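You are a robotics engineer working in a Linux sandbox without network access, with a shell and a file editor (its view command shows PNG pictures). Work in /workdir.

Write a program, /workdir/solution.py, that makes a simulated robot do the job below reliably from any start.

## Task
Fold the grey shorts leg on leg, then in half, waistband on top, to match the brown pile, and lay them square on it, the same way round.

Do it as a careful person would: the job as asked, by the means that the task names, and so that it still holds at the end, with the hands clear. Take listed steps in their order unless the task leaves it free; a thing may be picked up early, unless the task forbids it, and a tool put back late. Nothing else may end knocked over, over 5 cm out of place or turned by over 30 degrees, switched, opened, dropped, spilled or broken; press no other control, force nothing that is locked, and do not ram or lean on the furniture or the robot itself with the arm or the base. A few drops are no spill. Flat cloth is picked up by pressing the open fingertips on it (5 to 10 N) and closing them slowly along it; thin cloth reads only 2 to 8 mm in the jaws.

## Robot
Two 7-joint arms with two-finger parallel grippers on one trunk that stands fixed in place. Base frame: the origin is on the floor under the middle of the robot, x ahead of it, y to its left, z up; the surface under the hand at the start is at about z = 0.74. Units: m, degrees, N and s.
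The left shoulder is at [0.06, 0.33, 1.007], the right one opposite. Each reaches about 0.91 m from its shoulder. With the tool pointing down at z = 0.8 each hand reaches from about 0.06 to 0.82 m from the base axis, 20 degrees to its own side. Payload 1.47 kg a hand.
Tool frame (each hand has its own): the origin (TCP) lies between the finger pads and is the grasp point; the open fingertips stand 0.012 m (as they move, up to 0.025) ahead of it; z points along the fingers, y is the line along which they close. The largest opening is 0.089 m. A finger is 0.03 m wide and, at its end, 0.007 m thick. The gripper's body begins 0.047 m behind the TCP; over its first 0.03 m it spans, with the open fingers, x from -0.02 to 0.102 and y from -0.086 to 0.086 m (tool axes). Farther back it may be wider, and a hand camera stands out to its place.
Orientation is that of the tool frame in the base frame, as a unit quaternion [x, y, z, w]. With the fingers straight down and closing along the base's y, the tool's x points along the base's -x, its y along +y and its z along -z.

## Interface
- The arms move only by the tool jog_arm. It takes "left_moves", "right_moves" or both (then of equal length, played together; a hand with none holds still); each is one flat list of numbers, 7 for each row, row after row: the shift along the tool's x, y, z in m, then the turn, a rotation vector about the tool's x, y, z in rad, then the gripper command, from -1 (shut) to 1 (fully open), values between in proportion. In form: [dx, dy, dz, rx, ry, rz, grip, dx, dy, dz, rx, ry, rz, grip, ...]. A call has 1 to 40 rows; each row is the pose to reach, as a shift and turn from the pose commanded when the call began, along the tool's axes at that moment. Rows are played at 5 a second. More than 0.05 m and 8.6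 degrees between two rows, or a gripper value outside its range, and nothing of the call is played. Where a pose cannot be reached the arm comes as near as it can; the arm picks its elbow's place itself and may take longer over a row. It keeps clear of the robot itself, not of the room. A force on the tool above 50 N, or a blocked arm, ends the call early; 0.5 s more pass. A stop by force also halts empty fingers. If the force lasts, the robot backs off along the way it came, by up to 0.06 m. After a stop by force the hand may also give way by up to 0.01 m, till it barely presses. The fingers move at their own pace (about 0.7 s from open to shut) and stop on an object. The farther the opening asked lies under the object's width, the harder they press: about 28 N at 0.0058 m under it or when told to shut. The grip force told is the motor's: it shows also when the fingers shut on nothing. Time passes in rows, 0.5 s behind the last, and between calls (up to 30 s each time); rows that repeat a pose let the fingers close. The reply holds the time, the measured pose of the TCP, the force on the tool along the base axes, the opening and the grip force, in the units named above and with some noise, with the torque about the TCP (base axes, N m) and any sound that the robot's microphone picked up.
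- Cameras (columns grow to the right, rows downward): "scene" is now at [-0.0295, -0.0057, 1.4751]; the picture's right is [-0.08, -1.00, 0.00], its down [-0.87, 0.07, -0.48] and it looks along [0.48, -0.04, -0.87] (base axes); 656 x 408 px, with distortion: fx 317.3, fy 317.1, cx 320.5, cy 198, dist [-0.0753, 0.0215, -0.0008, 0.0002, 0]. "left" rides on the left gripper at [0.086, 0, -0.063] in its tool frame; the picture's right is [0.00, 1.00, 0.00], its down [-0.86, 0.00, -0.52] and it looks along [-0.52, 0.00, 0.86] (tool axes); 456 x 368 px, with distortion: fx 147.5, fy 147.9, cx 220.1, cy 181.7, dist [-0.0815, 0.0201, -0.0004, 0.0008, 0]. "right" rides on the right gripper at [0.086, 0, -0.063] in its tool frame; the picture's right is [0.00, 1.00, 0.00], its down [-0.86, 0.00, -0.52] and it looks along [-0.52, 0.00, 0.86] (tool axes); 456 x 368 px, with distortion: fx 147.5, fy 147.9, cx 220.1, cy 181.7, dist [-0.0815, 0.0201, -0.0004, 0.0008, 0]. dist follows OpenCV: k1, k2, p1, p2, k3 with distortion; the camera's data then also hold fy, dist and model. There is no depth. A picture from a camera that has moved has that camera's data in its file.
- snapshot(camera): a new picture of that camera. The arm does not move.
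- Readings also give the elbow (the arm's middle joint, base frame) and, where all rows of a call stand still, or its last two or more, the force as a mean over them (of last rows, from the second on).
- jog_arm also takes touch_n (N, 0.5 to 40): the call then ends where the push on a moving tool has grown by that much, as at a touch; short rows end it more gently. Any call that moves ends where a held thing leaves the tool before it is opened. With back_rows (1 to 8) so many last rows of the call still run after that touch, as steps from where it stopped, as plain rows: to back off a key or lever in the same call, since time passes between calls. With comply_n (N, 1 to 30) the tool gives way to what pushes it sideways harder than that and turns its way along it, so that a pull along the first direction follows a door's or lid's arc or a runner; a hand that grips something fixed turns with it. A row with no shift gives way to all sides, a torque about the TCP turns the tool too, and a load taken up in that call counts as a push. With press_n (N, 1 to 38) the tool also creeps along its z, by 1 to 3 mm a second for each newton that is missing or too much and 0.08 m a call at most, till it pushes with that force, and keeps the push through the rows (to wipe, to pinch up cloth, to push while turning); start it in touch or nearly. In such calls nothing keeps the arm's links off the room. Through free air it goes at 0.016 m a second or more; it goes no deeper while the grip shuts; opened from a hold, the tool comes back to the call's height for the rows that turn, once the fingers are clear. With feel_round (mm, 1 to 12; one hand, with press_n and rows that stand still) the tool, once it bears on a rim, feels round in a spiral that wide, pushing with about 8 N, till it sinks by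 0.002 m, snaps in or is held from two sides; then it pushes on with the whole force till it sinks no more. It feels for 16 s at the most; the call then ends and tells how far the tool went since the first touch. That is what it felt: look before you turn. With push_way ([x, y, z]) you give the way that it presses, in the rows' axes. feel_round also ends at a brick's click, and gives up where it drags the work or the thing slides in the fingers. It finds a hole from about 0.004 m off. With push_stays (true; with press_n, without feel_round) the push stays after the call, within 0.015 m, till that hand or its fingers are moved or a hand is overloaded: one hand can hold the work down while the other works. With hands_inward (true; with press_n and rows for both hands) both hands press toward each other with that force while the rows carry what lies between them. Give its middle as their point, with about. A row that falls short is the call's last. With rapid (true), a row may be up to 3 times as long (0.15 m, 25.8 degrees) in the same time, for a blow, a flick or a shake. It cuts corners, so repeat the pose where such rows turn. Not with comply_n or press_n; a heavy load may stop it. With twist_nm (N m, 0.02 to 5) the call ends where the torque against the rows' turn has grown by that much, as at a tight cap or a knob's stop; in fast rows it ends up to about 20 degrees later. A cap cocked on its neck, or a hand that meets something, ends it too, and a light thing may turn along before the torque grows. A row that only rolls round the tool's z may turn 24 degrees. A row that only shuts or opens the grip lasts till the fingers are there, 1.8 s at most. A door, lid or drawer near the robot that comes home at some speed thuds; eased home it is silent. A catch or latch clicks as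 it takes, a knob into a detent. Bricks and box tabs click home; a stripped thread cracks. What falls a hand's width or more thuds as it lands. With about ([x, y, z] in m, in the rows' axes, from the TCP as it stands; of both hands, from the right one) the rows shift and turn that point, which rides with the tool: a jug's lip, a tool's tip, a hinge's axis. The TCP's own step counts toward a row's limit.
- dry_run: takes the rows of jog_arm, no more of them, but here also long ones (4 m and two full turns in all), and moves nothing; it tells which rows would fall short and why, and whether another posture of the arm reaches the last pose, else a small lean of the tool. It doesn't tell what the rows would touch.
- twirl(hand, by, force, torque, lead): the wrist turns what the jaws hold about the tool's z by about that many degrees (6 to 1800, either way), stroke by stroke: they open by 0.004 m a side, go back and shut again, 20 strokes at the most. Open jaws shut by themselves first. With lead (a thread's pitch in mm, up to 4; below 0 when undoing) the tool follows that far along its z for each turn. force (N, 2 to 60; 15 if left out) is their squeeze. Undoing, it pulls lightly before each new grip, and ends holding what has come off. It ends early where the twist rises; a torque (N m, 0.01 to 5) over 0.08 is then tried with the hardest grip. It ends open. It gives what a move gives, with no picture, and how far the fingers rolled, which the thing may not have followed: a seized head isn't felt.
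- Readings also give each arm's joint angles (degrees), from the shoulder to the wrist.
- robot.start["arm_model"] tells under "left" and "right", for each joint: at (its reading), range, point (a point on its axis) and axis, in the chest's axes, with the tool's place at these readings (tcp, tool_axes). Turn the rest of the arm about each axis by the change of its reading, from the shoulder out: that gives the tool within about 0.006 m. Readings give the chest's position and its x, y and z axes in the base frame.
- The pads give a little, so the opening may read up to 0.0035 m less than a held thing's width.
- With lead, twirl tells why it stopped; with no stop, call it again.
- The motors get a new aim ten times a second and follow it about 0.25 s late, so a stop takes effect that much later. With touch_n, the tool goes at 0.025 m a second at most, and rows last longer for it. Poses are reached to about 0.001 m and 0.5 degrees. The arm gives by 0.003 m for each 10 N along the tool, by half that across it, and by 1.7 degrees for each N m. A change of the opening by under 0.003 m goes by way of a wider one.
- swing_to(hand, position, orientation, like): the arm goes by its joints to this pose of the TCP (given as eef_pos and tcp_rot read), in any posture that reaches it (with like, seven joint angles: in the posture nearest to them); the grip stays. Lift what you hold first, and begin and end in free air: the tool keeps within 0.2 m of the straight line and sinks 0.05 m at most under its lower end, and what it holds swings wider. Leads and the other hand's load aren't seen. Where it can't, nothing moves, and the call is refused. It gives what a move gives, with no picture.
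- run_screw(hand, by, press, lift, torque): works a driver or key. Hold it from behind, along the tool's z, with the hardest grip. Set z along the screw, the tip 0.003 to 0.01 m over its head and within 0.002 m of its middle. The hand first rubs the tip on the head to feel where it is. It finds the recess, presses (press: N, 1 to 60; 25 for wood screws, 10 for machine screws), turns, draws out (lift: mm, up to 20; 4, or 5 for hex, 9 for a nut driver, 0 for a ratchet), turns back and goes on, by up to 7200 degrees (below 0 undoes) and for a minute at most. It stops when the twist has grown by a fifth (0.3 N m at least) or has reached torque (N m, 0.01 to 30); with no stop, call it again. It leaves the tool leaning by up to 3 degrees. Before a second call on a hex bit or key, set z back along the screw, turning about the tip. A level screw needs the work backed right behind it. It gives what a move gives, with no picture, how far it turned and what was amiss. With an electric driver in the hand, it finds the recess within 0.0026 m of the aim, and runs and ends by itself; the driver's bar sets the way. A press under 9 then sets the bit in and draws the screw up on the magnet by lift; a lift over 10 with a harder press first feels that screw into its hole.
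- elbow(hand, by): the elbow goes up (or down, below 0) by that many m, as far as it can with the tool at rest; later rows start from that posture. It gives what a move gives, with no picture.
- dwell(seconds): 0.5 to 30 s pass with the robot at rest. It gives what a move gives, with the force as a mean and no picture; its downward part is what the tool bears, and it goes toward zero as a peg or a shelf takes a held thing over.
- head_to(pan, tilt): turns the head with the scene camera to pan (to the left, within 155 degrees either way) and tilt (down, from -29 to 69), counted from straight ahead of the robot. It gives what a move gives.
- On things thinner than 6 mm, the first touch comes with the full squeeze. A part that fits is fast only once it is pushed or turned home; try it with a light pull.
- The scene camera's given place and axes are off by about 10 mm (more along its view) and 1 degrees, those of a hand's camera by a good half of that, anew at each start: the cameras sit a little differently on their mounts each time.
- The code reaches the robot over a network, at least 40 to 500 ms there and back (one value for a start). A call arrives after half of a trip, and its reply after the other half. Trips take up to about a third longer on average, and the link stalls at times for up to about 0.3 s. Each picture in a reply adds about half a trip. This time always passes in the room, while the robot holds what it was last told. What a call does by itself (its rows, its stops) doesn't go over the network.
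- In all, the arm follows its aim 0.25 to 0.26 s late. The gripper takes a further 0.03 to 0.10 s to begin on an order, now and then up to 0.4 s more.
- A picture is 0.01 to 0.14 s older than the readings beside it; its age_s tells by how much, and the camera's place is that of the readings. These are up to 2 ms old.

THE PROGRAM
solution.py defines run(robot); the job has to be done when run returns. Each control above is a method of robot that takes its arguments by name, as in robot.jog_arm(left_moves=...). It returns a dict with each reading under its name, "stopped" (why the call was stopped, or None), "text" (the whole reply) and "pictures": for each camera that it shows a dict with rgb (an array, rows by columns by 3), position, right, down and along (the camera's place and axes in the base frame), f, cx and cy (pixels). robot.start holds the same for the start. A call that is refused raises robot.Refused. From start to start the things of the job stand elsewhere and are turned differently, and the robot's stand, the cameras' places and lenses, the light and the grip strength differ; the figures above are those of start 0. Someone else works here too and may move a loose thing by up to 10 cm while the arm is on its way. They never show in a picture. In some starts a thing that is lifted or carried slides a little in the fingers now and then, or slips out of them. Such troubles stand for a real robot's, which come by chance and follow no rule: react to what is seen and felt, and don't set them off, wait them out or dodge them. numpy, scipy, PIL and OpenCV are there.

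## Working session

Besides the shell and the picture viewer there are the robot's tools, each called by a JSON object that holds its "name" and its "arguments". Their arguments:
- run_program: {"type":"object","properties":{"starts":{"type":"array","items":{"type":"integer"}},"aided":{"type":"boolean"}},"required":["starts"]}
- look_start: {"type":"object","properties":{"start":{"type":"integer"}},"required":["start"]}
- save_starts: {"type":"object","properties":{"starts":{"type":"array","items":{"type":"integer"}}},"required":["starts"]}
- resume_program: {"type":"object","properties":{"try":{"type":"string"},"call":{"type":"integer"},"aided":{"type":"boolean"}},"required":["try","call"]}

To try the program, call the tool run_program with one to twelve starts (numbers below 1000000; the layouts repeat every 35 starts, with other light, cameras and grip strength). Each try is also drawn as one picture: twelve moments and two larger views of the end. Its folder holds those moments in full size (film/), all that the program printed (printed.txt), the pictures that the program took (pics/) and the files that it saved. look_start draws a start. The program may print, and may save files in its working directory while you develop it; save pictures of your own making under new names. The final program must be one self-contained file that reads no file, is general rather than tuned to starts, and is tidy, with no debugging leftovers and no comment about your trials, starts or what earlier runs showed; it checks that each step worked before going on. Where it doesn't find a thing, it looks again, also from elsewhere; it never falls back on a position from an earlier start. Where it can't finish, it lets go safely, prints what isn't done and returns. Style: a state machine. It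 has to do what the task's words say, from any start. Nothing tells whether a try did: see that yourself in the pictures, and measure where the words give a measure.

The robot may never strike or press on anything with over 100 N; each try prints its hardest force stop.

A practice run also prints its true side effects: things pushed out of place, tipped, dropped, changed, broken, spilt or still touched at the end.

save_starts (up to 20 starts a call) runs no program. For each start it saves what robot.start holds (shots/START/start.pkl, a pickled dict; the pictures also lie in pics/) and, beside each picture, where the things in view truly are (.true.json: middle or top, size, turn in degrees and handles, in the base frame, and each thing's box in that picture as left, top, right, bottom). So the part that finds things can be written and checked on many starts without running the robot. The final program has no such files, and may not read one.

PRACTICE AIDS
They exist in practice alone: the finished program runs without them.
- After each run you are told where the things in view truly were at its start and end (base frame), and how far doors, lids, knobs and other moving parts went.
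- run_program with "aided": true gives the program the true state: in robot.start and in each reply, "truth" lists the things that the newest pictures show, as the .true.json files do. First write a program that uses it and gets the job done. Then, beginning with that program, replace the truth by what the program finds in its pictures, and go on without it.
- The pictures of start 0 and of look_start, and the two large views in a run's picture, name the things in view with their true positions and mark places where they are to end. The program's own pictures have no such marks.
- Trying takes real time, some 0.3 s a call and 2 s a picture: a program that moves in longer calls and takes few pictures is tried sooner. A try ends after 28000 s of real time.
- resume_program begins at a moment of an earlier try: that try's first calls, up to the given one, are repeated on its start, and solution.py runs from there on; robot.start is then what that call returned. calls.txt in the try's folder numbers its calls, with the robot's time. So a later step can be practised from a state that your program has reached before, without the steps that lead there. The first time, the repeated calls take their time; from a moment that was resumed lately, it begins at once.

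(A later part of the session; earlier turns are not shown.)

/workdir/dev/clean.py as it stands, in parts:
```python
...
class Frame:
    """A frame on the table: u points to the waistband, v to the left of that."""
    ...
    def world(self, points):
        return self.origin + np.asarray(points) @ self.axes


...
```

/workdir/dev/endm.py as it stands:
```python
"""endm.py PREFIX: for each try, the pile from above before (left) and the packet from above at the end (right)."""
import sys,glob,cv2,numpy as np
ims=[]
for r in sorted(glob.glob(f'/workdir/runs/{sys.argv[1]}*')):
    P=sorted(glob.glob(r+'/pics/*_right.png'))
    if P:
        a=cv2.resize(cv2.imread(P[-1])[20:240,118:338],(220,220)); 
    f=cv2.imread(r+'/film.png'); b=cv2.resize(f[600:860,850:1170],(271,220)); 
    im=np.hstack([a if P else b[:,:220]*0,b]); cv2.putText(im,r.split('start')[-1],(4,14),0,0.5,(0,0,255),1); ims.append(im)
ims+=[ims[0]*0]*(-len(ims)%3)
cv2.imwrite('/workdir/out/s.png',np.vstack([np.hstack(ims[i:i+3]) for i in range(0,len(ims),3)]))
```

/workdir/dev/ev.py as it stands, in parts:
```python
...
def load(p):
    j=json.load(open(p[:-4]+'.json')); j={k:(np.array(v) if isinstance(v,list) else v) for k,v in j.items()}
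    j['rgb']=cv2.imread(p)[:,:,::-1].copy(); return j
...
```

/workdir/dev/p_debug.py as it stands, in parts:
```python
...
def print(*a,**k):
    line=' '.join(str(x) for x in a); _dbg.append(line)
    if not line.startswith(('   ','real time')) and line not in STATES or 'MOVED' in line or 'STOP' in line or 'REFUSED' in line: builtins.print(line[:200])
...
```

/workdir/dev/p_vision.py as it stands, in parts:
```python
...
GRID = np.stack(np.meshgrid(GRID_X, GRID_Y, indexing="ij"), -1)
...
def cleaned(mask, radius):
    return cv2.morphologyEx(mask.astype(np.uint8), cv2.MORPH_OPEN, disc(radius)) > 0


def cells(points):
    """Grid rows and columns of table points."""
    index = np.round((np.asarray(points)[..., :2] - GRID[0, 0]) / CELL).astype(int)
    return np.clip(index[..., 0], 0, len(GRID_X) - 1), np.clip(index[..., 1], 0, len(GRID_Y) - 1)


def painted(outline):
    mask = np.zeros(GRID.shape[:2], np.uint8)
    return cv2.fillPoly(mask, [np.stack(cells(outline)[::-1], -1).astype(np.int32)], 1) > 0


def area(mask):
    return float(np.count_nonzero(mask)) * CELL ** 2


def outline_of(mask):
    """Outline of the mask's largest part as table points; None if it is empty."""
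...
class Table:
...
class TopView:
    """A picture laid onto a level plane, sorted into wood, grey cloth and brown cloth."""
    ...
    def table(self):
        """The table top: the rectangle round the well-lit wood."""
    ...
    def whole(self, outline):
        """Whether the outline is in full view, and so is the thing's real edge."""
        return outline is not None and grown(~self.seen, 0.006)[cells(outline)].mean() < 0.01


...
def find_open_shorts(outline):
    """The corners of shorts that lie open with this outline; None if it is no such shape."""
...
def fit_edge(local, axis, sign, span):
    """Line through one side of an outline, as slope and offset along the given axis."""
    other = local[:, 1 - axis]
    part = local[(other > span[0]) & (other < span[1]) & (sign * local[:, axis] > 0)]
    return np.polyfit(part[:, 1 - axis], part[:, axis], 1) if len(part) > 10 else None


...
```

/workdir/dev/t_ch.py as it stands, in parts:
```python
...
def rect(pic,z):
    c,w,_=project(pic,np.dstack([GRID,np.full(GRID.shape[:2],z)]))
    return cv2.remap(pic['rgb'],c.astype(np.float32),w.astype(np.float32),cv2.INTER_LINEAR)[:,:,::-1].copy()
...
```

View /workdir/out/s.png

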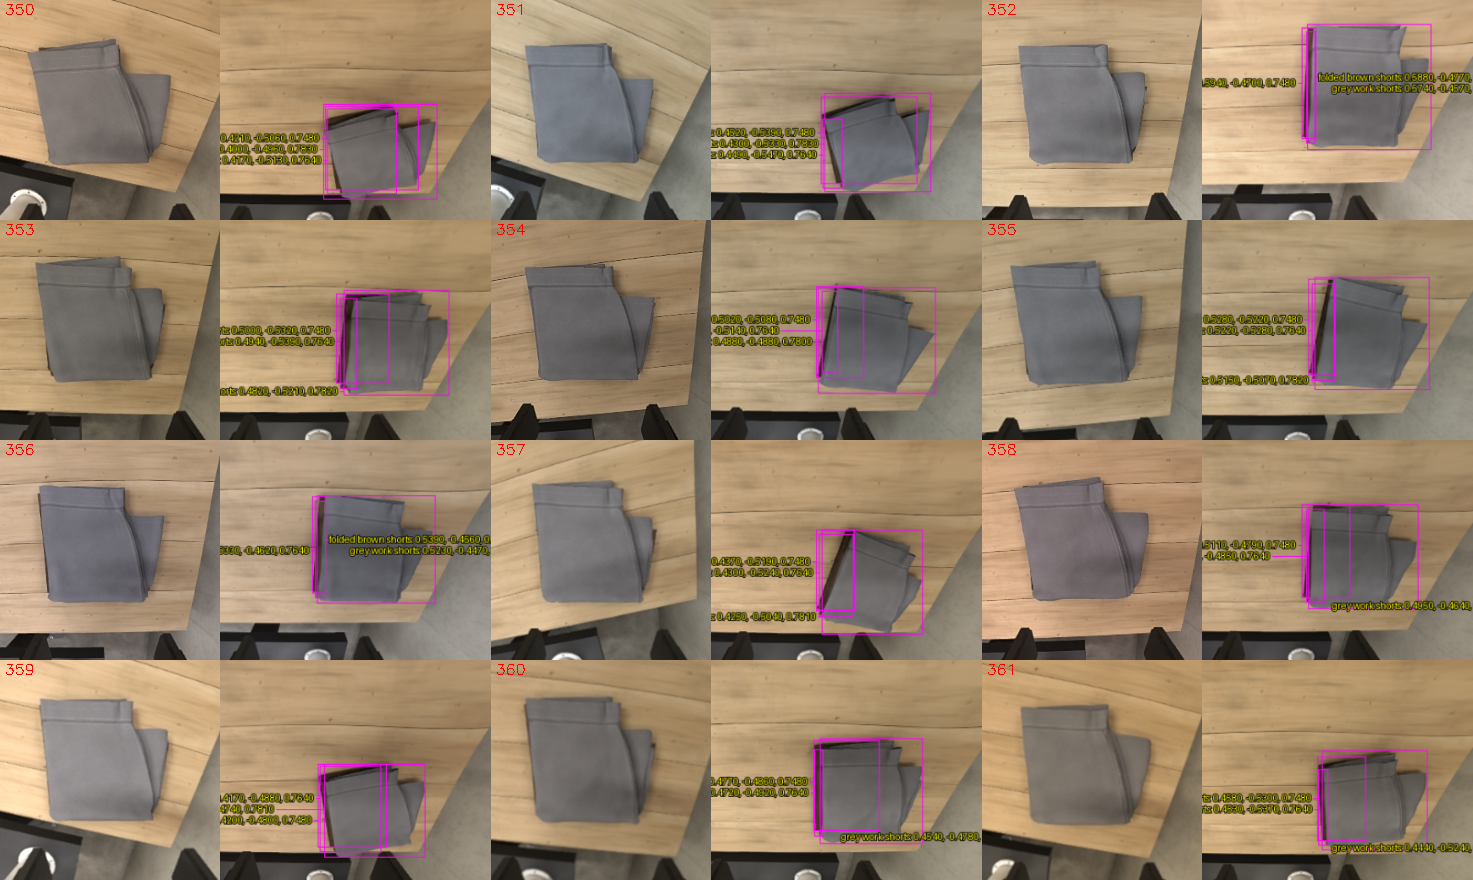

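{"name": "run_program", "arguments": {"starts": [362,363,364,365,366,367,368,369,370,371,372,373]}}

```text
start 362: the program ran to its end; ended at 190 s after 84 calls; force stops 0; side effects: none; picture: runs/023_start362/film.png
truly, at the start (base frame, m): grey work shorts middle [0.503, 0.02, 0.743], its own corners (two of the hem, then the upper outer ends) [[0.244, 0.32, 0.746], [0.288, -0.313, 0.746], [0.758, -0.161, 0.747], [0.73, 0.231, 0.751]], the middle of its top edge [0.744, 0.037, 0.742], 100% lying open
truly, at the end (base frame, m): grey work shorts middle [0.445, -0.512, 0.782], its own corners (two of the hem, then the upper outer ends) [[0.537, -0.64, 0.773], [0.572, -0.639, 0.779], [0.612, -0.508, 0.775], [0.598, -0.528, 0.792]], the middle of its top edge [0.549, -0.345, 0.787], 31% lying open; folded brown shorts middle [0.466, -0.531, 0.764], turned -76.0 degrees; folded brown shorts middle [0.47, -0.523, 0.748], turned -79.0 degrees
prepare
survey
take_hem
take_waist
fold_legs
smooth
survey
measure_pile
take_middle
lift
carry
lay
inspect
  0.285 x 0.301 m on a pile of 0.274 x 0.304 m, -2 mm along, 7 mm across, turned by 5 degrees
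Done.

start 363: the program ran to its end; ended at 193 s after 86 calls; force stops 0; side effects: none; picture: runs/023_start363/film.png
truly, at the start (base frame, m): grey work shorts middle [0.503, 0.02, 0.743], its own corners (two of the hem, then the upper outer ends) [[0.244, 0.32, 0.746], [0.288, -0.313, 0.746], [0.758, -0.161, 0.747], [0.73, 0.231, 0.751]], the middle of its top edge [0.744, 0.037, 0.742], 100% lying open; blue wash basket middle [0.76, 0.53, 0.78], turned -90.0 degrees; folded brown shorts middle [0.503, -0.488, 0.764], turned -85.0 degrees; folded brown shorts middle [0.508, -0.482, 0.748], turned -87.0 degrees
truly, at the end (base frame, m): grey work shorts middle [0.493, -0.469, 0.782], its own corners (two of the hem, then the upper outer ends) [[0.555, -0.608, 0.773], [0.588, -0.636, 0.759], [0.653, -0.514, 0.776], [0.632, -0.499, 0.796]], the middle of its top edge [0.627, -0.318, 0.778], 32% lying open; folded brown shorts middle [0.503, -0.488, 0.764], turned -85.0 degrees; folded brown shorts middle [0.508, -0.482, 0.748], turned -87.0 degrees
prepare
survey
take_hem
take_waist
fold_legs
smooth
survey
measure_pile
take_middle
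lift
carry
lay
inspect
  0.283 x 0.311 m on a pile of 0.272 x 0.302 m, 1 mm along, 1 mm across, turned by 1 degrees
Done.

start 364: the program ran to its end; ended at 223 s after 90 calls; force stops 0; side effects: none; picture: runs/023_start364/film.png
truly, at the start (base frame, m): grey work shorts middle [0.503, 0.07, 0.743], its own corners (two of the hem, then the upper outer ends) [[0.243, 0.37, 0.746], [0.288, -0.263, 0.746], [0.758, -0.111, 0.747], [0.73, 0.281, 0.751]], the middle of its top edge [0.744, 0.087, 0.742], 100% lying open
truly, at the end (base frame, m): grey work shorts middle [0.44, -0.468, 0.783], its own corners (two of the hem, then the upper outer ends) [[0.53, -0.601, 0.773], [0.554, -0.616, 0.781], [0.602, -0.5, 0.776], [0.589, -0.49, 0.794]], the middle of its top edge [0.564, -0.307, 0.78], 31% lying open; folded brown shorts middle [0.454, -0.482, 0.764], turned -78.0 degrees; folded brown shorts middle [0.458, -0.475, 0.748], turned -80.0 degrees
prepare
survey
take_hem
take_waist
fold_legs
smooth
survey
measure_pile
take_middle
lift
carry
lay
inspect
  0.277 x 0.300 m on a pile of 0.274 x 0.303 m, 2 mm along, -4 mm across, turned by -0 degrees
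Done.

start 365: the program ran to its end; ended at 201 s after 86 calls; force stops 0; side effects: none; picture: runs/023_start365/film.png
truly, at the start (base frame, m): grey work shorts middle [0.503, 0.02, 0.743], its own corners (two of the hem, then the upper outer ends) [[0.244, 0.32, 0.746], [0.288, -0.313, 0.746], [0.758, -0.161, 0.747], [0.73, 0.231, 0.751]], the middle of its top edge [0.744, 0.037, 0.742], 100% lying open
truly, at the end (base frame, m): grey work shorts middle [0.49, -0.482, 0.783], its own corners (two of the hem, then the upper outer ends) [[0.564, -0.628, 0.773], [0.592, -0.635, 0.778], [0.639, -0.543, 0.776], [0.634, -0.526, 0.79]], the middle of its top edge [0.633, -0.345, 0.777], 30% lying open; folded brown shorts middle [0.502, -0.499, 0.764], turned -85.0 degrees; folded brown shorts middle [0.507, -0.492, 0.748], turned -88.0 degrees
prepare
survey
take_hem
take_waist
fold_legs
smooth
survey
measure_pile
take_middle
lift
carry
lay
inspect
  0.275 x 0.286 m on a pile of 0.273 x 0.302 m, -0 mm along, -1 mm across, turned by -1 degrees
Done.

start 366: the program ran to its end; ended at 198 s after 88 calls; force stops 0; side effects: none; picture: runs/023_start366/film.png
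truly, at the start (base frame, m): grey work shorts middle [0.503, 0.02, 0.743], its own corners (two of the hem, then the upper outer ends) [[0.244, 0.32, 0.746], [0.288, -0.313, 0.746], [0.758, -0.161, 0.747], [0.73, 0.231, 0.751]], the middle of its top edge [0.744, 0.037, 0.742], 100% lying open; folded brown shorts middle [0.39, -0.505, 0.764], turned -94.0 degrees; folded brown shorts middle [0.396, -0.499, 0.748], turned -97.0 degrees
truly, at the end (base frame, m): grey work shorts middle [0.383, -0.481, 0.781], its own corners (two of the hem, then the upper outer ends) [[0.445, -0.649, 0.775], [0.455, -0.645, 0.787], [0.539, -0.538, 0.773], [0.516, -0.547, 0.792]], the middle of its top edge [0.541, -0.371, 0.793], 31% lying open; folded brown shorts middle [0.39, -0.505, 0.764], turned -94.0 degrees; folded brown shorts middle [0.396, -0.499, 0.748], turned -97.0 degrees
prepare
survey
take_hem
take_waist
fold_legs
smooth
survey
measure_pile
take_middle
lift
carry
lay
inspect
  0.285 x 0.300 m on a pile of 0.274 x 0.304 m, 4 mm along, 2 mm across, turned by 2 degrees
Done.

start 367: the program ran to its end; ended at 208 s after 86 calls; force stops 0; side effects: none; picture: runs/023_start367/film.png
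truly, at the start (base frame, m): grey work shorts middle [0.503, 0.02, 0.743], its own corners (two of the hem, then the upper outer ends) [[0.244, 0.32, 0.746], [0.288, -0.313, 0.746], [0.758, -0.161, 0.747], [0.73, 0.231, 0.751]], the middle of its top edge [0.744, 0.037, 0.742], 100% lying open; folded brown shorts middle [0.523, -0.489, 0.764], turned -93.0 degrees; folded brown shorts middle [0.528, -0.483, 0.748], turned -96.0 degrees; blue wash basket middle [0.76, 0.53, 0.78], turned -90.0 degrees
truly, at the end (base frame, m): grey work shorts middle [0.515, -0.47, 0.782], its own corners (two of the hem, then the upper outer ends) [[0.54, -0.63, 0.773], [0.584, -0.628, 0.775], [0.671, -0.536, 0.775], [0.653, -0.537, 0.792]], the middle of its top edge [0.677, -0.351, 0.793], 31% lying open; folded brown shorts middle [0.522, -0.489, 0.764], turned -93.0 degrees; folded brown shorts middle [0.528, -0.483, 0.748], turned -96.0 degrees
prepare
survey
take_hem
take_waist
fold_legs
smooth
survey
measure_pile
take_middle
lift
carry
lay
inspect
  0.286 x 0.294 m on a pile of 0.272 x 0.302 m, 3 mm along, 2 mm across, turned by 0 degrees
Done.

start 368: the program ran to its end; ended at 225 s after 88 calls; force stops 0; side effects: none; picture: runs/023_start368/film.png
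truly, at the start (base frame, m): grey work shorts middle [0.503, -0.03, 0.743], its own corners (two of the hem, then the upper outer ends) [[0.244, 0.27, 0.746], [0.288, -0.363, 0.746], [0.758, -0.211, 0.747], [0.73, 0.181, 0.751]], the middle of its top edge [0.744, -0.013, 0.742], 100% lying open; folded brown shorts middle [0.494, -0.59, 0.764], turned -74.0 degrees; folded brown shorts middle [0.497, -0.583, 0.748], turned -77.0 degrees
truly, at the end (base frame, m): grey work shorts middle [0.48, -0.578, 0.781], its own corners (two of the hem, then the upper outer ends) [[0.58, -0.709, 0.773], [0.605, -0.715, 0.769], [0.642, -0.596, 0.776], [0.629, -0.59, 0.794]], the middle of its top edge [0.59, -0.406, 0.778], 31% lying open
prepare
survey
take_hem
take_waist
fold_legs
smooth
survey
measure_pile
take_middle
lift
carry
lay
inspect
  0.279 x 0.301 m on a pile of 0.273 x 0.304 m, -0 mm along, -2 mm across, turned by -0 degrees
Done.

start 369: the program ran to its end; ended at 191 s after 86 calls; force stops 0; side effects: none; picture: runs/023_start369/film.png
truly, at the start (base frame, m): grey work shorts middle [0.503, -0.08, 0.743], its own corners (two of the hem, then the upper outer ends) [[0.244, 0.22, 0.746], [0.288, -0.413, 0.746], [0.758, -0.261, 0.747], [0.73, 0.131, 0.751]], the middle of its top edge [0.744, -0.063, 0.742], 100% lying open
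truly, at the end (base frame, m): grey work shorts middle [0.436, -0.584, 0.782], its own corners (two of the hem, then the upper outer ends) [[0.44, -0.72, 0.773], [0.489, -0.734, 0.773], [0.578, -0.669, 0.774], [0.569, -0.66, 0.79]], the middle of its top edge [0.61, -0.479, 0.787], 31% lying open; blue wash basket middle [0.76, 0.43, 0.78], turned -90.0 degrees
prepare
survey
take_hem
take_waist
fold_legs
smooth
survey
measure_pile
take_middle
lift
carry
lay
inspect
  0.281 x 0.294 m on a pile of 0.273 x 0.302 m, -2 mm along, 4 mm across, turned by -0 degrees
Done.

start 370: the program ran to its end; ended at 202 s after 86 calls; force stops 0; side effects: none; picture: runs/023_start370/film.png
truly, at the start (base frame, m): grey work shorts middle [0.503, 0.02, 0.743], its own corners (two of the hem, then the upper outer ends) [[0.244, 0.32, 0.746], [0.288, -0.313, 0.746], [0.758, -0.161, 0.747], [0.73, 0.231, 0.751]], the middle of its top edge [0.744, 0.037, 0.742], 100% lying open
truly, at the end (base frame, m): grey work shorts middle [0.489, -0.516, 0.782], its own corners (two of the hem, then the upper outer ends) [[0.556, -0.648, 0.773], [0.609, -0.654, 0.766], [0.648, -0.548, 0.777], [0.634, -0.54, 0.792]], the middle of its top edge [0.607, -0.356, 0.781], 31% lying open; folded brown shorts middle [0.505, -0.532, 0.764], turned -81.0 degrees; folded brown shorts middle [0.509, -0.525, 0.748], turned -83.0 degrees
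prepare
survey
take_hem
take_waist
fold_legs
smooth
survey
measure_pile
take_middle
lift
carry
lay
inspect
  0.278 x 0.293 m on a pile of 0.272 x 0.303 m, -5 mm along, 2 mm across, turned by 2 degrees
Done.

start 371: the program ran to its end; ended at 196 s after 86 calls; force stops 0; side effects: none; picture: runs/023_start371/film.png
truly, at the start (base frame, m): grey work shorts middle [0.503, 0.02, 0.743], its own corners (two of the hem, then the upper outer ends) [[0.244, 0.32, 0.746], [0.288, -0.313, 0.746], [0.758, -0.161, 0.747], [0.73, 0.231, 0.751]], the middle of its top edge [0.744, 0.037, 0.742], 100% lying open; folded brown shorts middle [0.455, -0.494, 0.764], turned -88.0 degrees; folded brown shorts middle [0.46, -0.487, 0.748], turned -90.0 degrees
truly, at the end (base frame, m): grey work shorts middle [0.444, -0.477, 0.784], its own corners (two of the hem, then the upper outer ends) [[0.474, -0.621, 0.773], [0.535, -0.638, 0.767], [0.596, -0.537, 0.776], [0.587, -0.523, 0.795]], the middle of its top edge [0.593, -0.339, 0.778], 30% lying open; folded brown shorts middle [0.455, -0.494, 0.764], turned -88.0 degrees; folded brown shorts middle [0.46, -0.487, 0.748], turned -90.0 degrees
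prepare
survey
take_hem
take_waist
fold_legs
smooth
survey
measure_pile
take_middle
lift
carry
lay
inspect
  0.276 x 0.291 m on a pile of 0.274 x 0.302 m, 1 mm along, 0 mm across, turned by 0 degrees
Done.

start 372: the program ran to its end; ended at 193 s after 86 calls; force stops 0; side effects: none; picture: runs/023_start372/film.png
truly, at the start (base frame, m): grey work shorts middle [0.503, 0.02, 0.743], its own corners (two of the hem, then the upper outer ends) [[0.244, 0.32, 0.746], [0.288, -0.313, 0.746], [0.758, -0.161, 0.747], [0.73, 0.231, 0.751]], the middle of its top edge [0.744, 0.037, 0.742], 100% lying open
truly, at the end (base frame, m): grey work shorts middle [0.377, -0.504, 0.782], its own corners (two of the hem, then the upper outer ends) [[0.444, -0.646, 0.773], [0.46, -0.684, 0.765], [0.542, -0.551, 0.775], [0.521, -0.543, 0.794]], the middle of its top edge [0.52, -0.355, 0.781], 32% lying open; folded brown shorts middle [0.387, -0.524, 0.764], turned -87.0 degrees; folded brown shorts middle [0.392, -0.518, 0.748], turned -89.0 degrees
prepare
survey
take_hem
take_waist
fold_legs
smooth
survey
measure_pile
take_middle
lift
carry
lay
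inspect
  0.288 x 0.313 m on a pile of 0.273 x 0.303 m, 3 mm along, -3 mm across, turned by 2 degrees
Done.

start 373: the program ran to its end; ended at 200 s after 86 calls; force stops 0; side effects: none; picture: runs/023_start373/film.png
truly, at the start (base frame, m): grey work shorts middle [0.503, 0.02, 0.743], its own corners (two of the hem, then the upper outer ends) [[0.244, 0.32, 0.746], [0.288, -0.313, 0.746], [0.758, -0.161, 0.747], [0.73, 0.231, 0.751]], the middle of its top edge [0.744, 0.037, 0.742], 100% lying open; folded brown shorts middle [0.455, -0.5, 0.764], turned -93.0 degrees; folded brown shorts middle [0.461, -0.495, 0.748], turned -96.0 degrees
truly, at the end (base frame, m): grey work shorts middle [0.443, -0.479, 0.783], its own corners (two of the hem, then the upper outer ends) [[0.478, -0.629, 0.774], [0.531, -0.632, 0.772], [0.589, -0.548, 0.776], [0.577, -0.547, 0.793]], the middle of its top edge [0.598, -0.361, 0.79], 30% lying open; folded brown shorts middle [0.455, -0.5, 0.764], turned -93.0 degrees; folded brown shorts middle [0.461, -0.495, 0.748], turned -96.0 degrees
prepare
survey
take_hem
take_waist
fold_legs
smooth
survey
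measure_pile
take_middle
lift
carry
lay
inspect
  0.276 x 0.290 m on a pile of 0.273 x 0.303 m, -5 mm along, 8 mm across, turned by 1 degrees
Done.
```

```bash
cd /workdir; python3 dev/endm.py 023
```

```text
(no output)
```

View /workdir/out/s.png

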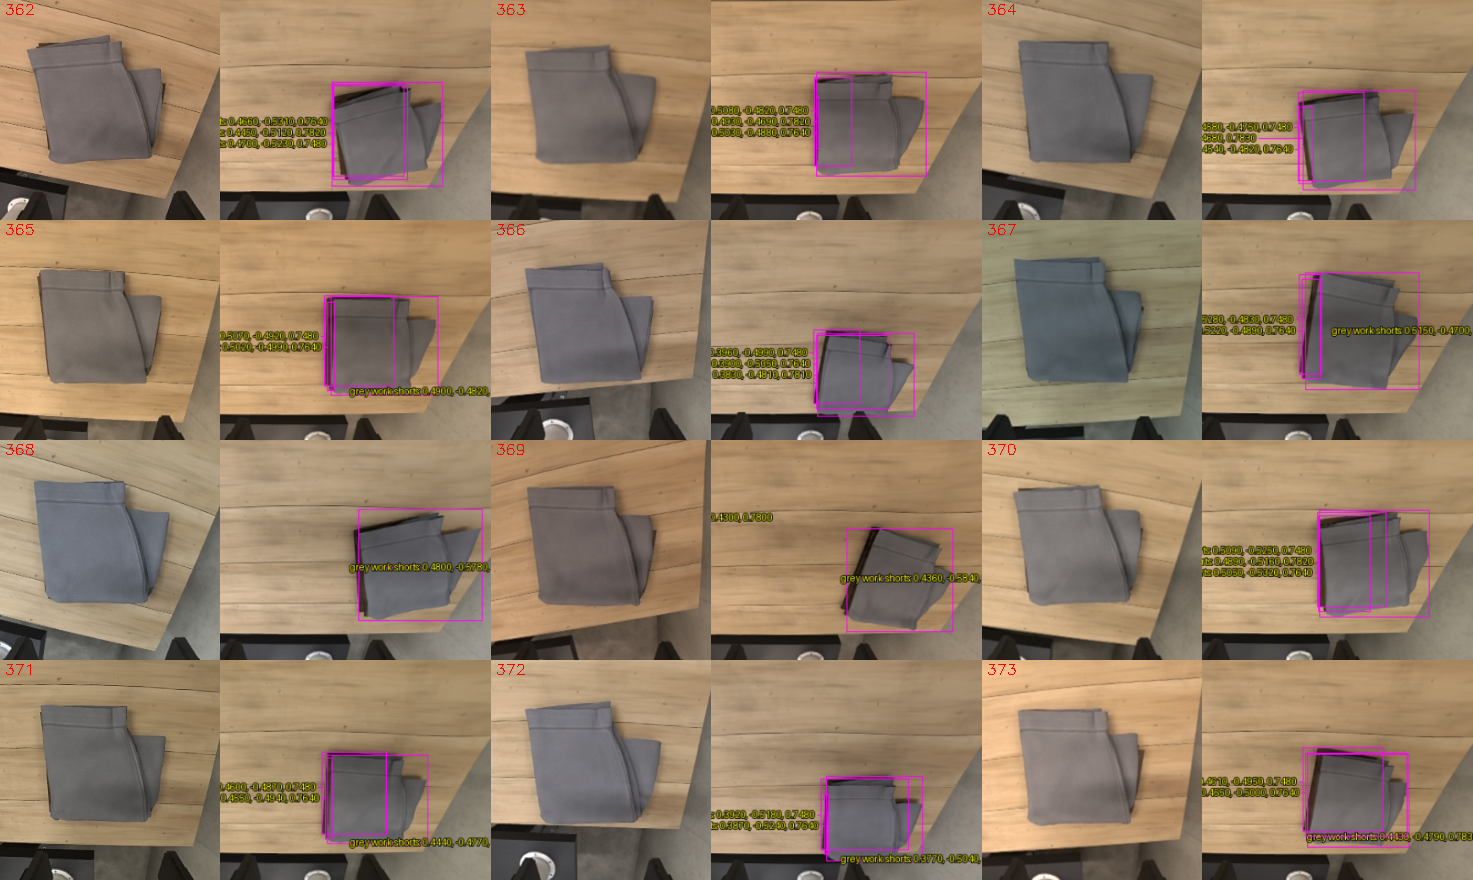

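{"name": "run_program", "arguments": {"starts": [374,375,376,377,378,379,380,381,382,383,384]}}

```text
start 374: the program ran to its end; ended at 194 s after 86 calls; force stops 0; side effects: none; picture: runs/024_start374/film.png
truly, at the start (base frame, m): grey work shorts middle [0.553, 0.07, 0.743], its own corners (two of the hem, then the upper outer ends) [[0.294, 0.37, 0.746], [0.338, -0.263, 0.746], [0.808, -0.111, 0.747], [0.78, 0.281, 0.751]], the middle of its top edge [0.794, 0.087, 0.742], 100% lying open; folded brown shorts middle [0.515, -0.463, 0.764], turned -102.0 degrees
truly, at the end (base frame, m): grey work shorts middle [0.507, -0.44, 0.781], its own corners (two of the hem, then the upper outer ends) [[0.537, -0.617, 0.774], [0.559, -0.617, 0.783], [0.655, -0.519, 0.775], [0.636, -0.523, 0.793]], the middle of its top edge [0.681, -0.34, 0.796], 32% lying open; folded brown shorts middle [0.515, -0.463, 0.764], turned -102.0 degrees; folded brown shorts middle [0.521, -0.459, 0.748], turned -105.0 degrees
prepare
survey
take_hem
take_waist
fold_legs
smooth
survey
measure_pile
take_middle
lift
carry
lay
inspect
  0.285 x 0.303 m on a pile of 0.275 x 0.305 m, 0 mm along, 5 mm across, turned by 2 degrees
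Done.

start 375: the program ran to its end; ended at 206 s after 84 calls; force stops 0; side effects: none; picture: runs/024_start375/film.png
truly, at the start (base frame, m): grey work shorts middle [0.503, 0.02, 0.743], its own corners (two of the hem, then the upper outer ends) [[0.244, 0.32, 0.746], [0.288, -0.313, 0.746], [0.758, -0.161, 0.747], [0.73, 0.231, 0.751]], the middle of its top edge [0.744, 0.037, 0.742], 100% lying open
truly, at the end (base frame, m): grey work shorts middle [0.469, -0.508, 0.781], its own corners (two of the hem, then the upper outer ends) [[0.481, -0.67, 0.773], [0.492, -0.704, 0.762], [0.595, -0.613, 0.776], [0.588, -0.591, 0.795]], the middle of its top edge [0.653, -0.424, 0.779], 32% lying open; folded brown shorts middle [0.472, -0.528, 0.764], turned -107.0 degrees; folded brown shorts middle [0.479, -0.524, 0.748], turned -110.0 degrees
prepare
survey
take_hem
take_waist
fold_legs
smooth
survey
measure_pile
take_middle
lift
carry
lay
inspect
  0.277 x 0.313 m on a pile of 0.274 x 0.303 m, 1 mm along, -2 mm across, turned by 0 degrees
Done.

start 376: the program ran to its end; ended at 191 s after 86 calls; force stops 0; side effects: none; picture: runs/024_start376/film.png
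truly, at the start (base frame, m): grey work shorts middle [0.503, 0.02, 0.743], its own corners (two of the hem, then the upper outer ends) [[0.244, 0.32, 0.746], [0.288, -0.313, 0.746], [0.758, -0.161, 0.747], [0.73, 0.231, 0.751]], the middle of its top edge [0.744, 0.037, 0.742], 100% lying open; folded brown shorts middle [0.435, -0.52, 0.764], turned -97.0 degrees; folded brown shorts middle [0.442, -0.514, 0.748], turned -100.0 degrees
truly, at the end (base frame, m): grey work shorts middle [0.427, -0.495, 0.781], its own corners (two of the hem, then the upper outer ends) [[0.456, -0.66, 0.775], [0.49, -0.667, 0.778], [0.58, -0.56, 0.774], [0.562, -0.57, 0.792]], the middle of its top edge [0.591, -0.383, 0.79], 32% lying open; folded brown shorts middle [0.435, -0.52, 0.764], turned -97.0 degrees; folded brown shorts middle [0.442, -0.514, 0.748], turned -100.0 degrees
prepare
survey
take_hem
take_waist
fold_legs
smooth
survey
measure_pile
take_middle
lift
carry
lay
inspect
  0.285 x 0.303 m on a pile of 0.275 x 0.304 m, 1 mm along, 7 mm across, turned by 2 degrees
Done.

start 377: the program ran to its end; ended at 200 s after 88 calls; force stops 0; side effects: none; picture: runs/024_start377/film.png
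truly, at the start (base frame, m): grey work shorts middle [0.503, 0.02, 0.743], its own corners (two of the hem, then the upper outer ends) [[0.244, 0.32, 0.746], [0.288, -0.313, 0.746], [0.758, -0.161, 0.747], [0.73, 0.231, 0.751]], the middle of its top edge [0.744, 0.037, 0.742], 100% lying open; folded brown shorts middle [0.473, -0.527, 0.764], turned -107.0 degrees; folded brown shorts middle [0.48, -0.522, 0.748], turned -109.0 degrees
truly, at the end (base frame, m): grey work shorts middle [0.466, -0.503, 0.781], its own corners (two of the hem, then the upper outer ends) [[0.472, -0.669, 0.773], [0.504, -0.679, 0.784], [0.606, -0.592, 0.775], [0.585, -0.6, 0.792]], the middle of its top edge [0.645, -0.421, 0.795], 32% lying open; folded brown shorts middle [0.473, -0.527, 0.764], turned -107.0 degrees; folded brown shorts middle [0.48, -0.522, 0.748], turned -109.0 degrees
prepare
survey
take_hem
take_waist
fold_legs
smooth
survey
measure_pile
take_middle
lift
carry
lay
inspect
  0.284 x 0.299 m on a pile of 0.273 x 0.303 m, -1 mm along, 4 mm across, turned by 2 degrees
Done.

start 378: the program ran to its end; ended at 131 s after 60 calls; force stops 0; side effects: none; picture: runs/024_start378/film.png
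truly, at the start (base frame, m): grey work shorts middle [0.503, 0.12, 0.743], its own corners (two of the hem, then the upper outer ends) [[0.244, 0.42, 0.746], [0.288, -0.213, 0.746], [0.758, -0.061, 0.747], [0.73, 0.331, 0.751]], the middle of its top edge [0.744, 0.137, 0.742], 100% lying open; folded brown shorts middle [0.467, -0.395, 0.764], turned -84.0 degrees; folded brown shorts middle [0.472, -0.388, 0.748], turned -86.0 degrees; blue wash basket middle [0.76, 0.63, 0.78], turned -90.0 degrees
truly, at the end (base frame, m): grey work shorts middle [0.51, -0.025, 0.746], its own corners (two of the hem, then the upper outer ends) [[0.272, -0.18, 0.754], [0.288, -0.214, 0.742], [0.758, -0.061, 0.744], [0.737, -0.061, 0.77]], the middle of its top edge [0.742, 0.131, 0.75], 51% lying open; folded brown shorts middle [0.467, -0.395, 0.764], turned -84.0 degrees; folded brown shorts middle [0.472, -0.388, 0.748], turned -86.0 degrees
prepare
survey
take_hem
take_waist
fold_legs
smooth
survey
  no shorts are to be seen that lie open or leg on leg
Not done: fold the shorts leg on leg; fold them in half; lay them square on the pile

start 379: the program ran to its end; ended at 190 s after 84 calls; force stops 0; side effects: none; picture: runs/024_start379/film.png
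truly, at the start (base frame, m): grey work shorts middle [0.503, 0.02, 0.743], its own corners (two of the hem, then the upper outer ends) [[0.244, 0.32, 0.746], [0.288, -0.313, 0.746], [0.758, -0.161, 0.747], [0.73, 0.231, 0.751]], the middle of its top edge [0.744, 0.037, 0.742], 100% lying open; folded brown shorts middle [0.5, -0.505, 0.764], turned -97.0 degrees; folded brown shorts middle [0.507, -0.5, 0.748], turned -100.0 degrees
truly, at the end (base frame, m): grey work shorts middle [0.486, -0.48, 0.781], its own corners (two of the hem, then the upper outer ends) [[0.49, -0.632, 0.773], [0.548, -0.658, 0.775], [0.641, -0.543, 0.776], [0.62, -0.548, 0.792]], the middle of its top edge [0.645, -0.362, 0.798], 32% lying open; folded brown shorts middle [0.5, -0.505, 0.764], turned -97.0 degrees; folded brown shorts middle [0.507, -0.5, 0.748], turned -100.0 degrees
prepare
survey
take_hem
take_waist
fold_legs
smooth
survey
measure_pile
take_middle
lift
carry
lay
inspect
  0.287 x 0.308 m on a pile of 0.274 x 0.303 m, -5 mm along, 5 mm across, turned by 3 degrees
Done.

start 380: the program ran to its end; ended at 199 s after 84 calls; force stops 0; side effects: none; picture: runs/024_start380/film.png
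truly, at the start (base frame, m): grey work shorts middle [0.503, 0.02, 0.743], its own corners (two of the hem, then the upper outer ends) [[0.244, 0.32, 0.746], [0.288, -0.313, 0.746], [0.758, -0.161, 0.747], [0.73, 0.231, 0.751]], the middle of its top edge [0.744, 0.037, 0.742], 100% lying open
truly, at the end (base frame, m): grey work shorts middle [0.432, -0.522, 0.782], its own corners (two of the hem, then the upper outer ends) [[0.553, -0.649, 0.773], [0.571, -0.642, 0.784], [0.595, -0.53, 0.776], [0.586, -0.536, 0.794]], the middle of its top edge [0.537, -0.352, 0.791], 31% lying open; folded brown shorts middle [0.45, -0.534, 0.764], turned -72.0 degrees; folded brown shorts middle [0.454, -0.527, 0.748], turned -75.0 degrees
prepare
survey
take_hem
take_waist
fold_legs
smooth
survey
measure_pile
take_middle
lift
carry
lay
inspect
  0.278 x 0.297 m on a pile of 0.274 x 0.303 m, -2 mm along, 3 mm across, turned by 1 degrees
Done.

start 381: the program ran to its end; ended at 217 s after 86 calls; force stops 0; side effects: none; picture: runs/024_start381/film.png
truly, at the start (base frame, m): grey work shorts middle [0.503, 0.02, 0.743], its own corners (two of the hem, then the upper outer ends) [[0.244, 0.32, 0.746], [0.288, -0.313, 0.746], [0.758, -0.161, 0.747], [0.73, 0.231, 0.751]], the middle of its top edge [0.744, 0.037, 0.742], 100% lying open; folded brown shorts middle [0.508, -0.507, 0.764], turned -96.0 degrees; folded brown shorts middle [0.514, -0.502, 0.748], turned -99.0 degrees
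truly, at the end (base frame, m): grey work shorts middle [0.496, -0.485, 0.781], its own corners (two of the hem, then the upper outer ends) [[0.544, -0.656, 0.776], [0.58, -0.649, 0.771], [0.64, -0.558, 0.775], [0.63, -0.556, 0.796]], the middle of its top edge [0.657, -0.369, 0.79], 32% lying open; folded brown shorts middle [0.508, -0.507, 0.764], turned -96.0 degrees; folded brown shorts middle [0.514, -0.502, 0.748], turned -99.0 degrees
prepare
survey
take_hem
take_waist
fold_legs
smooth
survey
measure_pile
take_middle
lift
carry
lay
inspect
  0.278 x 0.304 m on a pile of 0.275 x 0.304 m, -6 mm along, 4 mm across, turned by 1 degrees
Done.

start 382: the program ran to its end; ended at 194 s after 86 calls; force stops 0; side effects: none; picture: runs/024_start382/film.png
truly, at the start (base frame, m): grey work shorts middle [0.503, 0.02, 0.743], its own corners (two of the hem, then the upper outer ends) [[0.244, 0.32, 0.746], [0.288, -0.313, 0.746], [0.758, -0.161, 0.747], [0.73, 0.231, 0.751]], the middle of its top edge [0.744, 0.037, 0.742], 100% lying open
truly, at the end (base frame, m): grey work shorts middle [0.516, -0.516, 0.782], its own corners (two of the hem, then the upper outer ends) [[0.606, -0.641, 0.774], [0.646, -0.661, 0.76], [0.684, -0.52, 0.776], [0.666, -0.516, 0.795]], the middle of its top edge [0.615, -0.336, 0.78], 32% lying open; folded brown shorts middle [0.534, -0.532, 0.764], turned -72.0 degrees; folded brown shorts middle [0.537, -0.524, 0.748], turned -74.0 degrees
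prepare
survey
take_hem
take_waist
fold_legs
smooth
survey
measure_pile
take_middle
lift
carry
lay
inspect
  0.287 x 0.311 m on a pile of 0.274 x 0.304 m, -2 mm along, 0 mm across, turned by 0 degrees
Done.

start 383: the program ran to its end; ended at 195 s after 84 calls; force stops 0; side effects: none; picture: runs/024_start383/film.png
truly, at the start (base frame, m): grey work shorts middle [0.503, 0.07, 0.743], its own corners (two of the hem, then the upper outer ends) [[0.244, 0.37, 0.746], [0.288, -0.263, 0.746], [0.758, -0.111, 0.747], [0.73, 0.281, 0.751]], the middle of its top edge [0.744, 0.087, 0.742], 100% lying open; folded brown shorts middle [0.42, -0.463, 0.764], turned -82.0 degrees; folded brown shorts middle [0.425, -0.456, 0.748], turned -84.0 degrees
truly, at the end (base frame, m): grey work shorts middle [0.408, -0.445, 0.781], its own corners (two of the hem, then the upper outer ends) [[0.5, -0.6, 0.773], [0.518, -0.592, 0.78], [0.573, -0.466, 0.774], [0.556, -0.479, 0.794]], the middle of its top edge [0.533, -0.292, 0.796], 32% lying open; folded brown shorts middle [0.42, -0.463, 0.764], turned -82.0 degrees; folded brown shorts middle [0.425, -0.456, 0.748], turned -84.0 degrees
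prepare
survey
take_hem
take_waist
fold_legs
smooth
survey
measure_pile
take_middle
lift
carry
lay
inspect
  0.283 x 0.301 m on a pile of 0.271 x 0.303 m, 1 mm along, 2 mm across, turned by 2 degrees
Done.

start 384: the program ran to its end; ended at 216 s after 84 calls; force stops 0; side effects: none; picture: runs/024_start384/film.png
truly, at the start (base frame, m): grey work shorts middle [0.503, 0.07, 0.743], its own corners (two of the hem, then the upper outer ends) [[0.243, 0.37, 0.746], [0.288, -0.263, 0.746], [0.758, -0.111, 0.747], [0.73, 0.281, 0.751]], the middle of its top edge [0.744, 0.087, 0.742], 100% lying open; folded brown shorts middle [0.475, -0.472, 0.764], turned -73.0 degrees
truly, at the end (base frame, m): grey work shorts middle [0.456, -0.459, 0.782], its own corners (two of the hem, then the upper outer ends) [[0.522, -0.591, 0.773], [0.58, -0.594, 0.776], [0.625, -0.457, 0.776], [0.613, -0.468, 0.793]], the middle of its top edge [0.561, -0.285, 0.792], 31% lying open; folded brown shorts middle [0.475, -0.472, 0.764], turned -73.0 degrees; folded brown shorts middle [0.479, -0.464, 0.748], turned -76.0 degrees
prepare
survey
take_hem
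take_waist
fold_legs
smooth
survey
measure_pile
take_middle
lift
carry
lay
inspect
  0.282 x 0.301 m on a pile of 0.274 x 0.304 m, 1 mm along, -0 mm across, turned by 2 degrees
Done.
```

```bash
cd /workdir; python3 dev/endm.py 024; ls runs/024_start378/pics | grep png | tr '\n' ' '; python3 - <<'E'
import cv2,glob,numpy as np
r='/workdir/runs/024_start378'
F=sorted(glob.glob(r+'/film/*')); print([f.split('/')[-1] for f in F])
S=sorted(glob.glob(r+'/pics/*_scene.png'))
f=cv2.imread(r+'/film.png')
top=cv2.resize(f[200:600],(1280,400))
a=cv2.resize(cv2.imread(S[-4])[50:260,180:480],(640,448),interpolation=cv2.INTER_CUBIC); b=cv2.resize(f[600:880,760:1160],(640,448),interpolation=cv2.INTER_CUBIC)
cv2.imwrite('/workdir/out/h.png',np.vstack([top,np.hstack([a,b])]))
E
```

```text
000_left.png 000_right.png 000_scene.png 005_scene.png 006_left.png 007_right.png 008_scene.png 010_scene.png 016_right.png 027_left.png 070_scene.png 072_scene.png 074_scene.png 076_scene.png ['00_0s.png', '01_10s.png', '02_12s.png', '03_33s.png', '04_45s.png', '05_63s.png', '06_76s.png', '07_91s.png', '08_105s.png', '09_126s.png', '10_129s.png', '11_131s.png']
```

View /workdir/out/h.png

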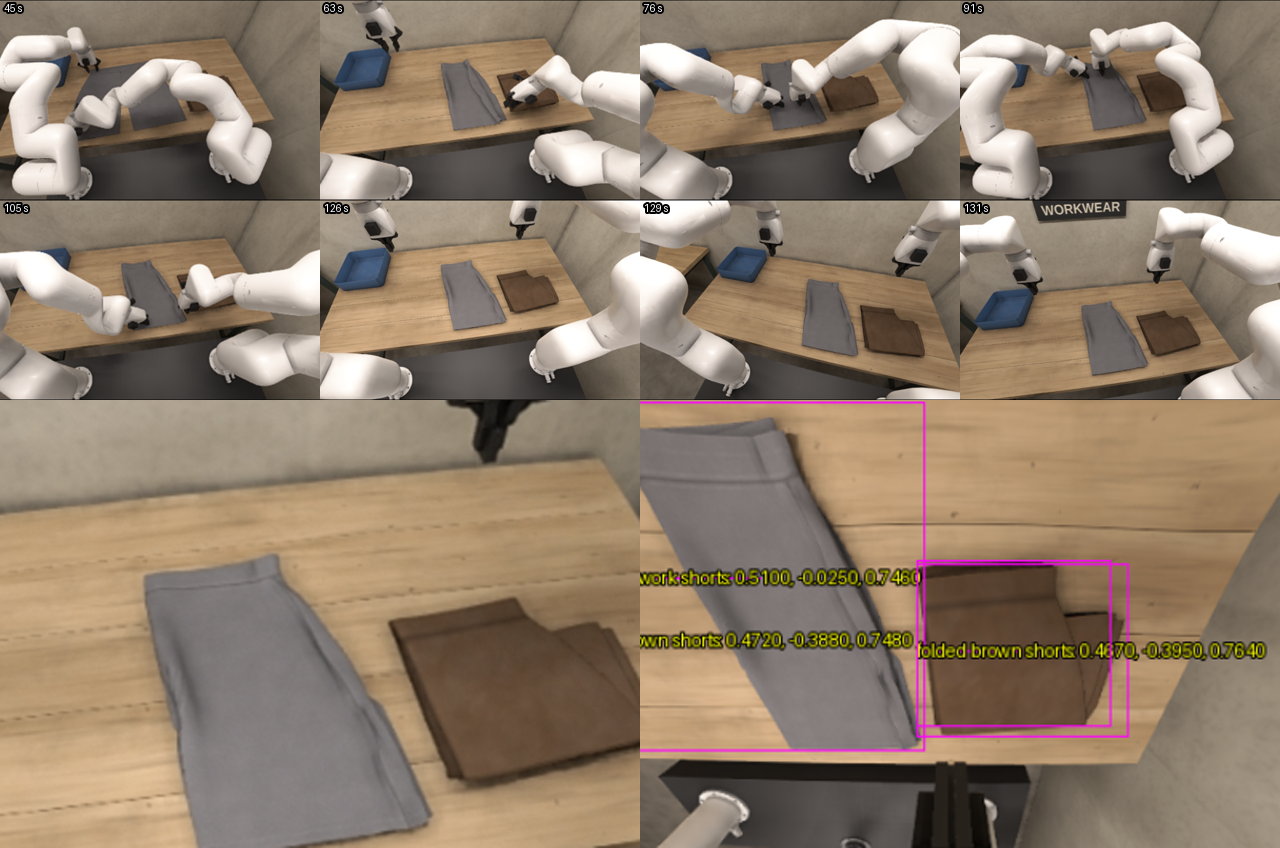

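View /workdir/out/s.png

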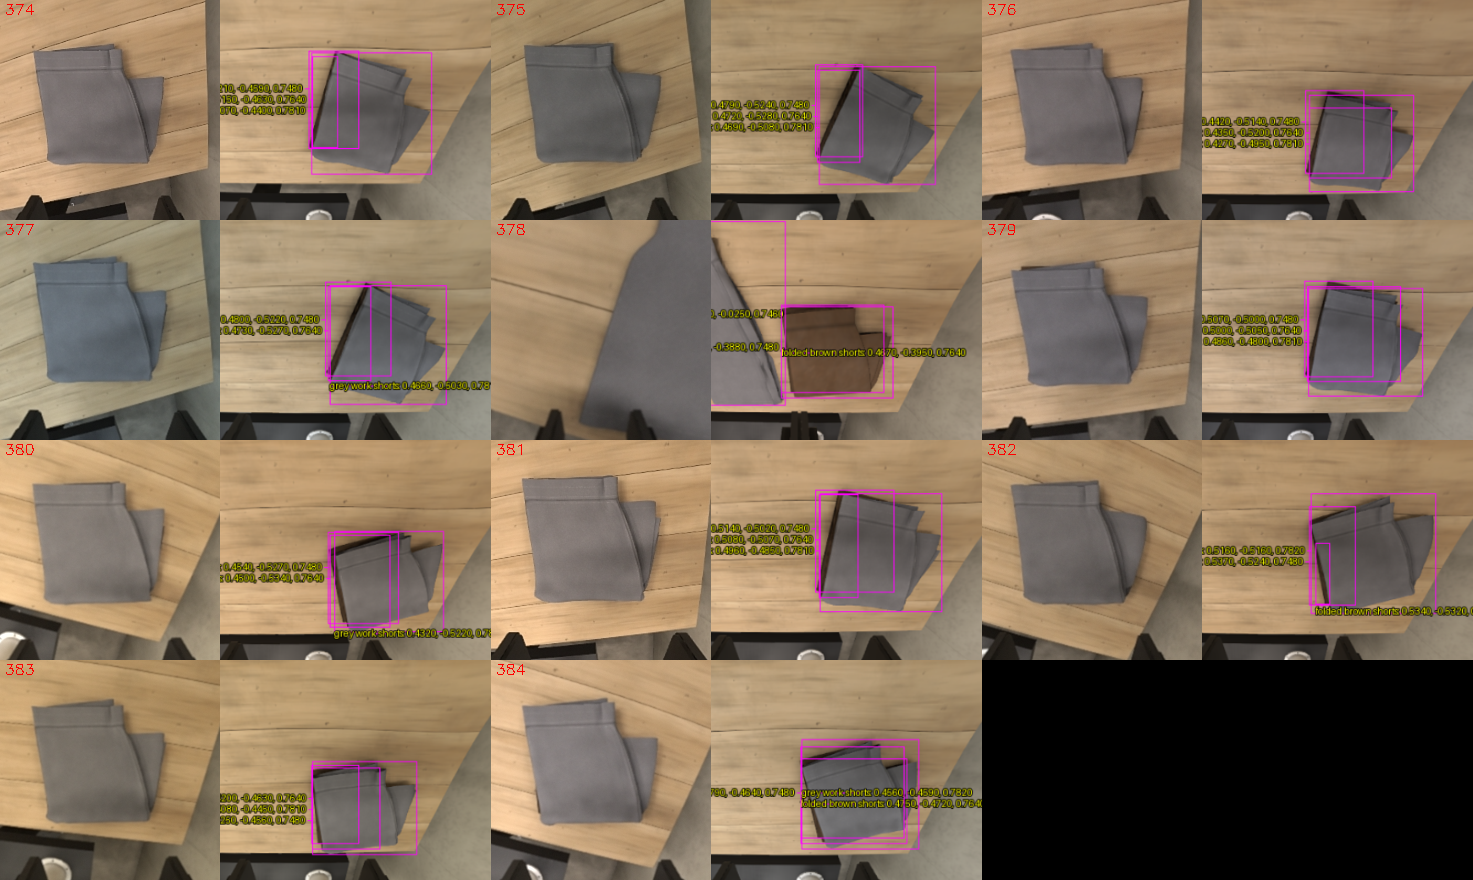

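```bash
cd /workdir/dev; sed -n 1,12p ev.py | cut -c1-200; cat > t378.py <<'E'
from t_ch import *
def views_of(r):
    S=sorted(glob.glob(r+'/pics/*_scene.png')); T=Table(np.ones(GRID.shape[:2],bool),0.74); sp=np.zeros((0,4))
    T.top=TopView(load(S[2]),sp,0.74,T).table()
    o=find_open_shorts(outline_of(TopView(load(S[3]),sp,0.745,T).grey))
    return o,[TopView(load(p),sp,0.745,T) for p in S[4:]]
def explain(outline,open_shorts):
    open_local = open_shorts.frame.local(open_shorts.outline); full_length = np.ptp(open_local[:, 0])
    frame = Frame(outline.mean(0), open_shorts.frame.yaw)
    for _ in range(3):
        local = frame.local(outline); far = local[:, 0].max()
        seam = fit_edge(local, 1, 1, (far - 0.55 * full_length, far - 0.03))
        frame = Frame(frame.origin, frame.yaw + np.degrees(np.arctan(seam[0])))
    local, left = frame.local(outline), seam[1]
    waist = local[(local[:, 0] > 0) & (local[:, 1] < left - 0.04) & (local[:, 1] > left - 0.14), 0]
    frame = Frame(frame.world([np.median(waist), left]), frame.yaw)
    waistband = open_local[(np.abs(open_local[:, 1]) < 0.12) & (open_local[:, 0] > 0.8 * full_length), 0]
    lower_leg = open_local[open_local[:, 1] < 0] - [np.median(waistband), 0.004]
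    expected = painted(cv2.convexHull(frame.world(lower_leg).astype(np.float32))[:, 0])
    return frame,expected,area(cleaned(expected ^ painted(outline), 0.018))
if __name__=='__main__':
    o,V=views_of('/workdir/runs/024_start378'); ims=[]
    for v in V:
        ol=outline_of(v.grey); f,e,a=explain(ol,o); print('turn',round(f.yaw-o.frame.yaw,1),'origin',o.frame.local(f.origin).round(3),'area',round(a,4),'whole',v.whole(ol))
        im=rect(v.picture,v.z); im[cells(ol)]=(0,255,255); im[cells(outline_of(e))]=(0,0,255); im[cells(o.outline)]=(255,0,0); i,j=cells(ol.mean(0)); ims.append(im[i-150:i+150,j-110:j+110][::-1,::-1])
    cv2.imwrite('/workdir/out/s.png',cv2.resize(np.hstack(ims),None,fx=1.4,fy=1.4))
    for r in sorted(glob.glob('/workdir/runs/02[234]*')):
        o,V=views_of(r); f,e,a=explain(outline_of(V[0].grey),o); print(r[-3:],f'{f.yaw-o.frame.yaw:.1f}/{a*1e4:.0f}',end='  ')
E
python3 t378.py
```

```text
"""ev.py PREFIX: last picture of the right camera, rectified into the pile's frame, with the pile's outline."""
import sys,glob,json,pickle
exec(''.join(open(f'/workdir/dev/p_{n}.py').read() for n in('head','vision')))
def load(p):
    j=json.load(open(p[:-4]+'.json')); j={k:(np.array(v) if isinstance(v,list) else v) for k,v in j.items()}
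    j['rgb']=cv2.imread(p)[:,:,::-1].copy(); return j
if __name__=='__main__':
  runs=sorted(glob.glob(f'/workdir/runs/{sys.argv[1]}*'),key=lambda r:int(r.split('start')[-1])); ims=[]
  for r in runs:
    d=pickle.load(open(r+'/log.pkl','rb')); J=d['states'][-1][1]['job']
    if not J['pile']: continue
    pk=J['pile'][2]; F=Frame(**pk['frame'][2])
turn 4.3 origin [ 0.451 -0.001] area 0.0042 whole True
turn 4.3 origin [0.452 0.004] area 0.0044 whole True
turn 4.2 origin [ 0.456 -0.006] area 0.0016 whole True
turn 4.3 origin [ 0.453 -0.002] area 0.0049 whole True
350 1.0/0  351 0.3/0  352 2.0/0  353 3.1/0  354 1.4/0  355 0.9/0  356 0.9/0  357 3.0/0  358 1.0/0  359 2.8/0  360 2.5/0  361 1.5/0  362 2.0/0  363 1.2/0  364 1.7/0  365 2.8/0  366 0.4/0  367 2.2/0  368 1.8/0  369 2.0/0  370 2.9/0  371 1.1/0  372 1.2/0  373 3.6/0  374 2.1/0  375 1.7/0  376 1.0/0  377 2.1/0  378 4.3/42  379 2.6/0  380 2.7/0  381 2.8/0  382 1.0/0  383 2.1/0  384 1.8/0  
```

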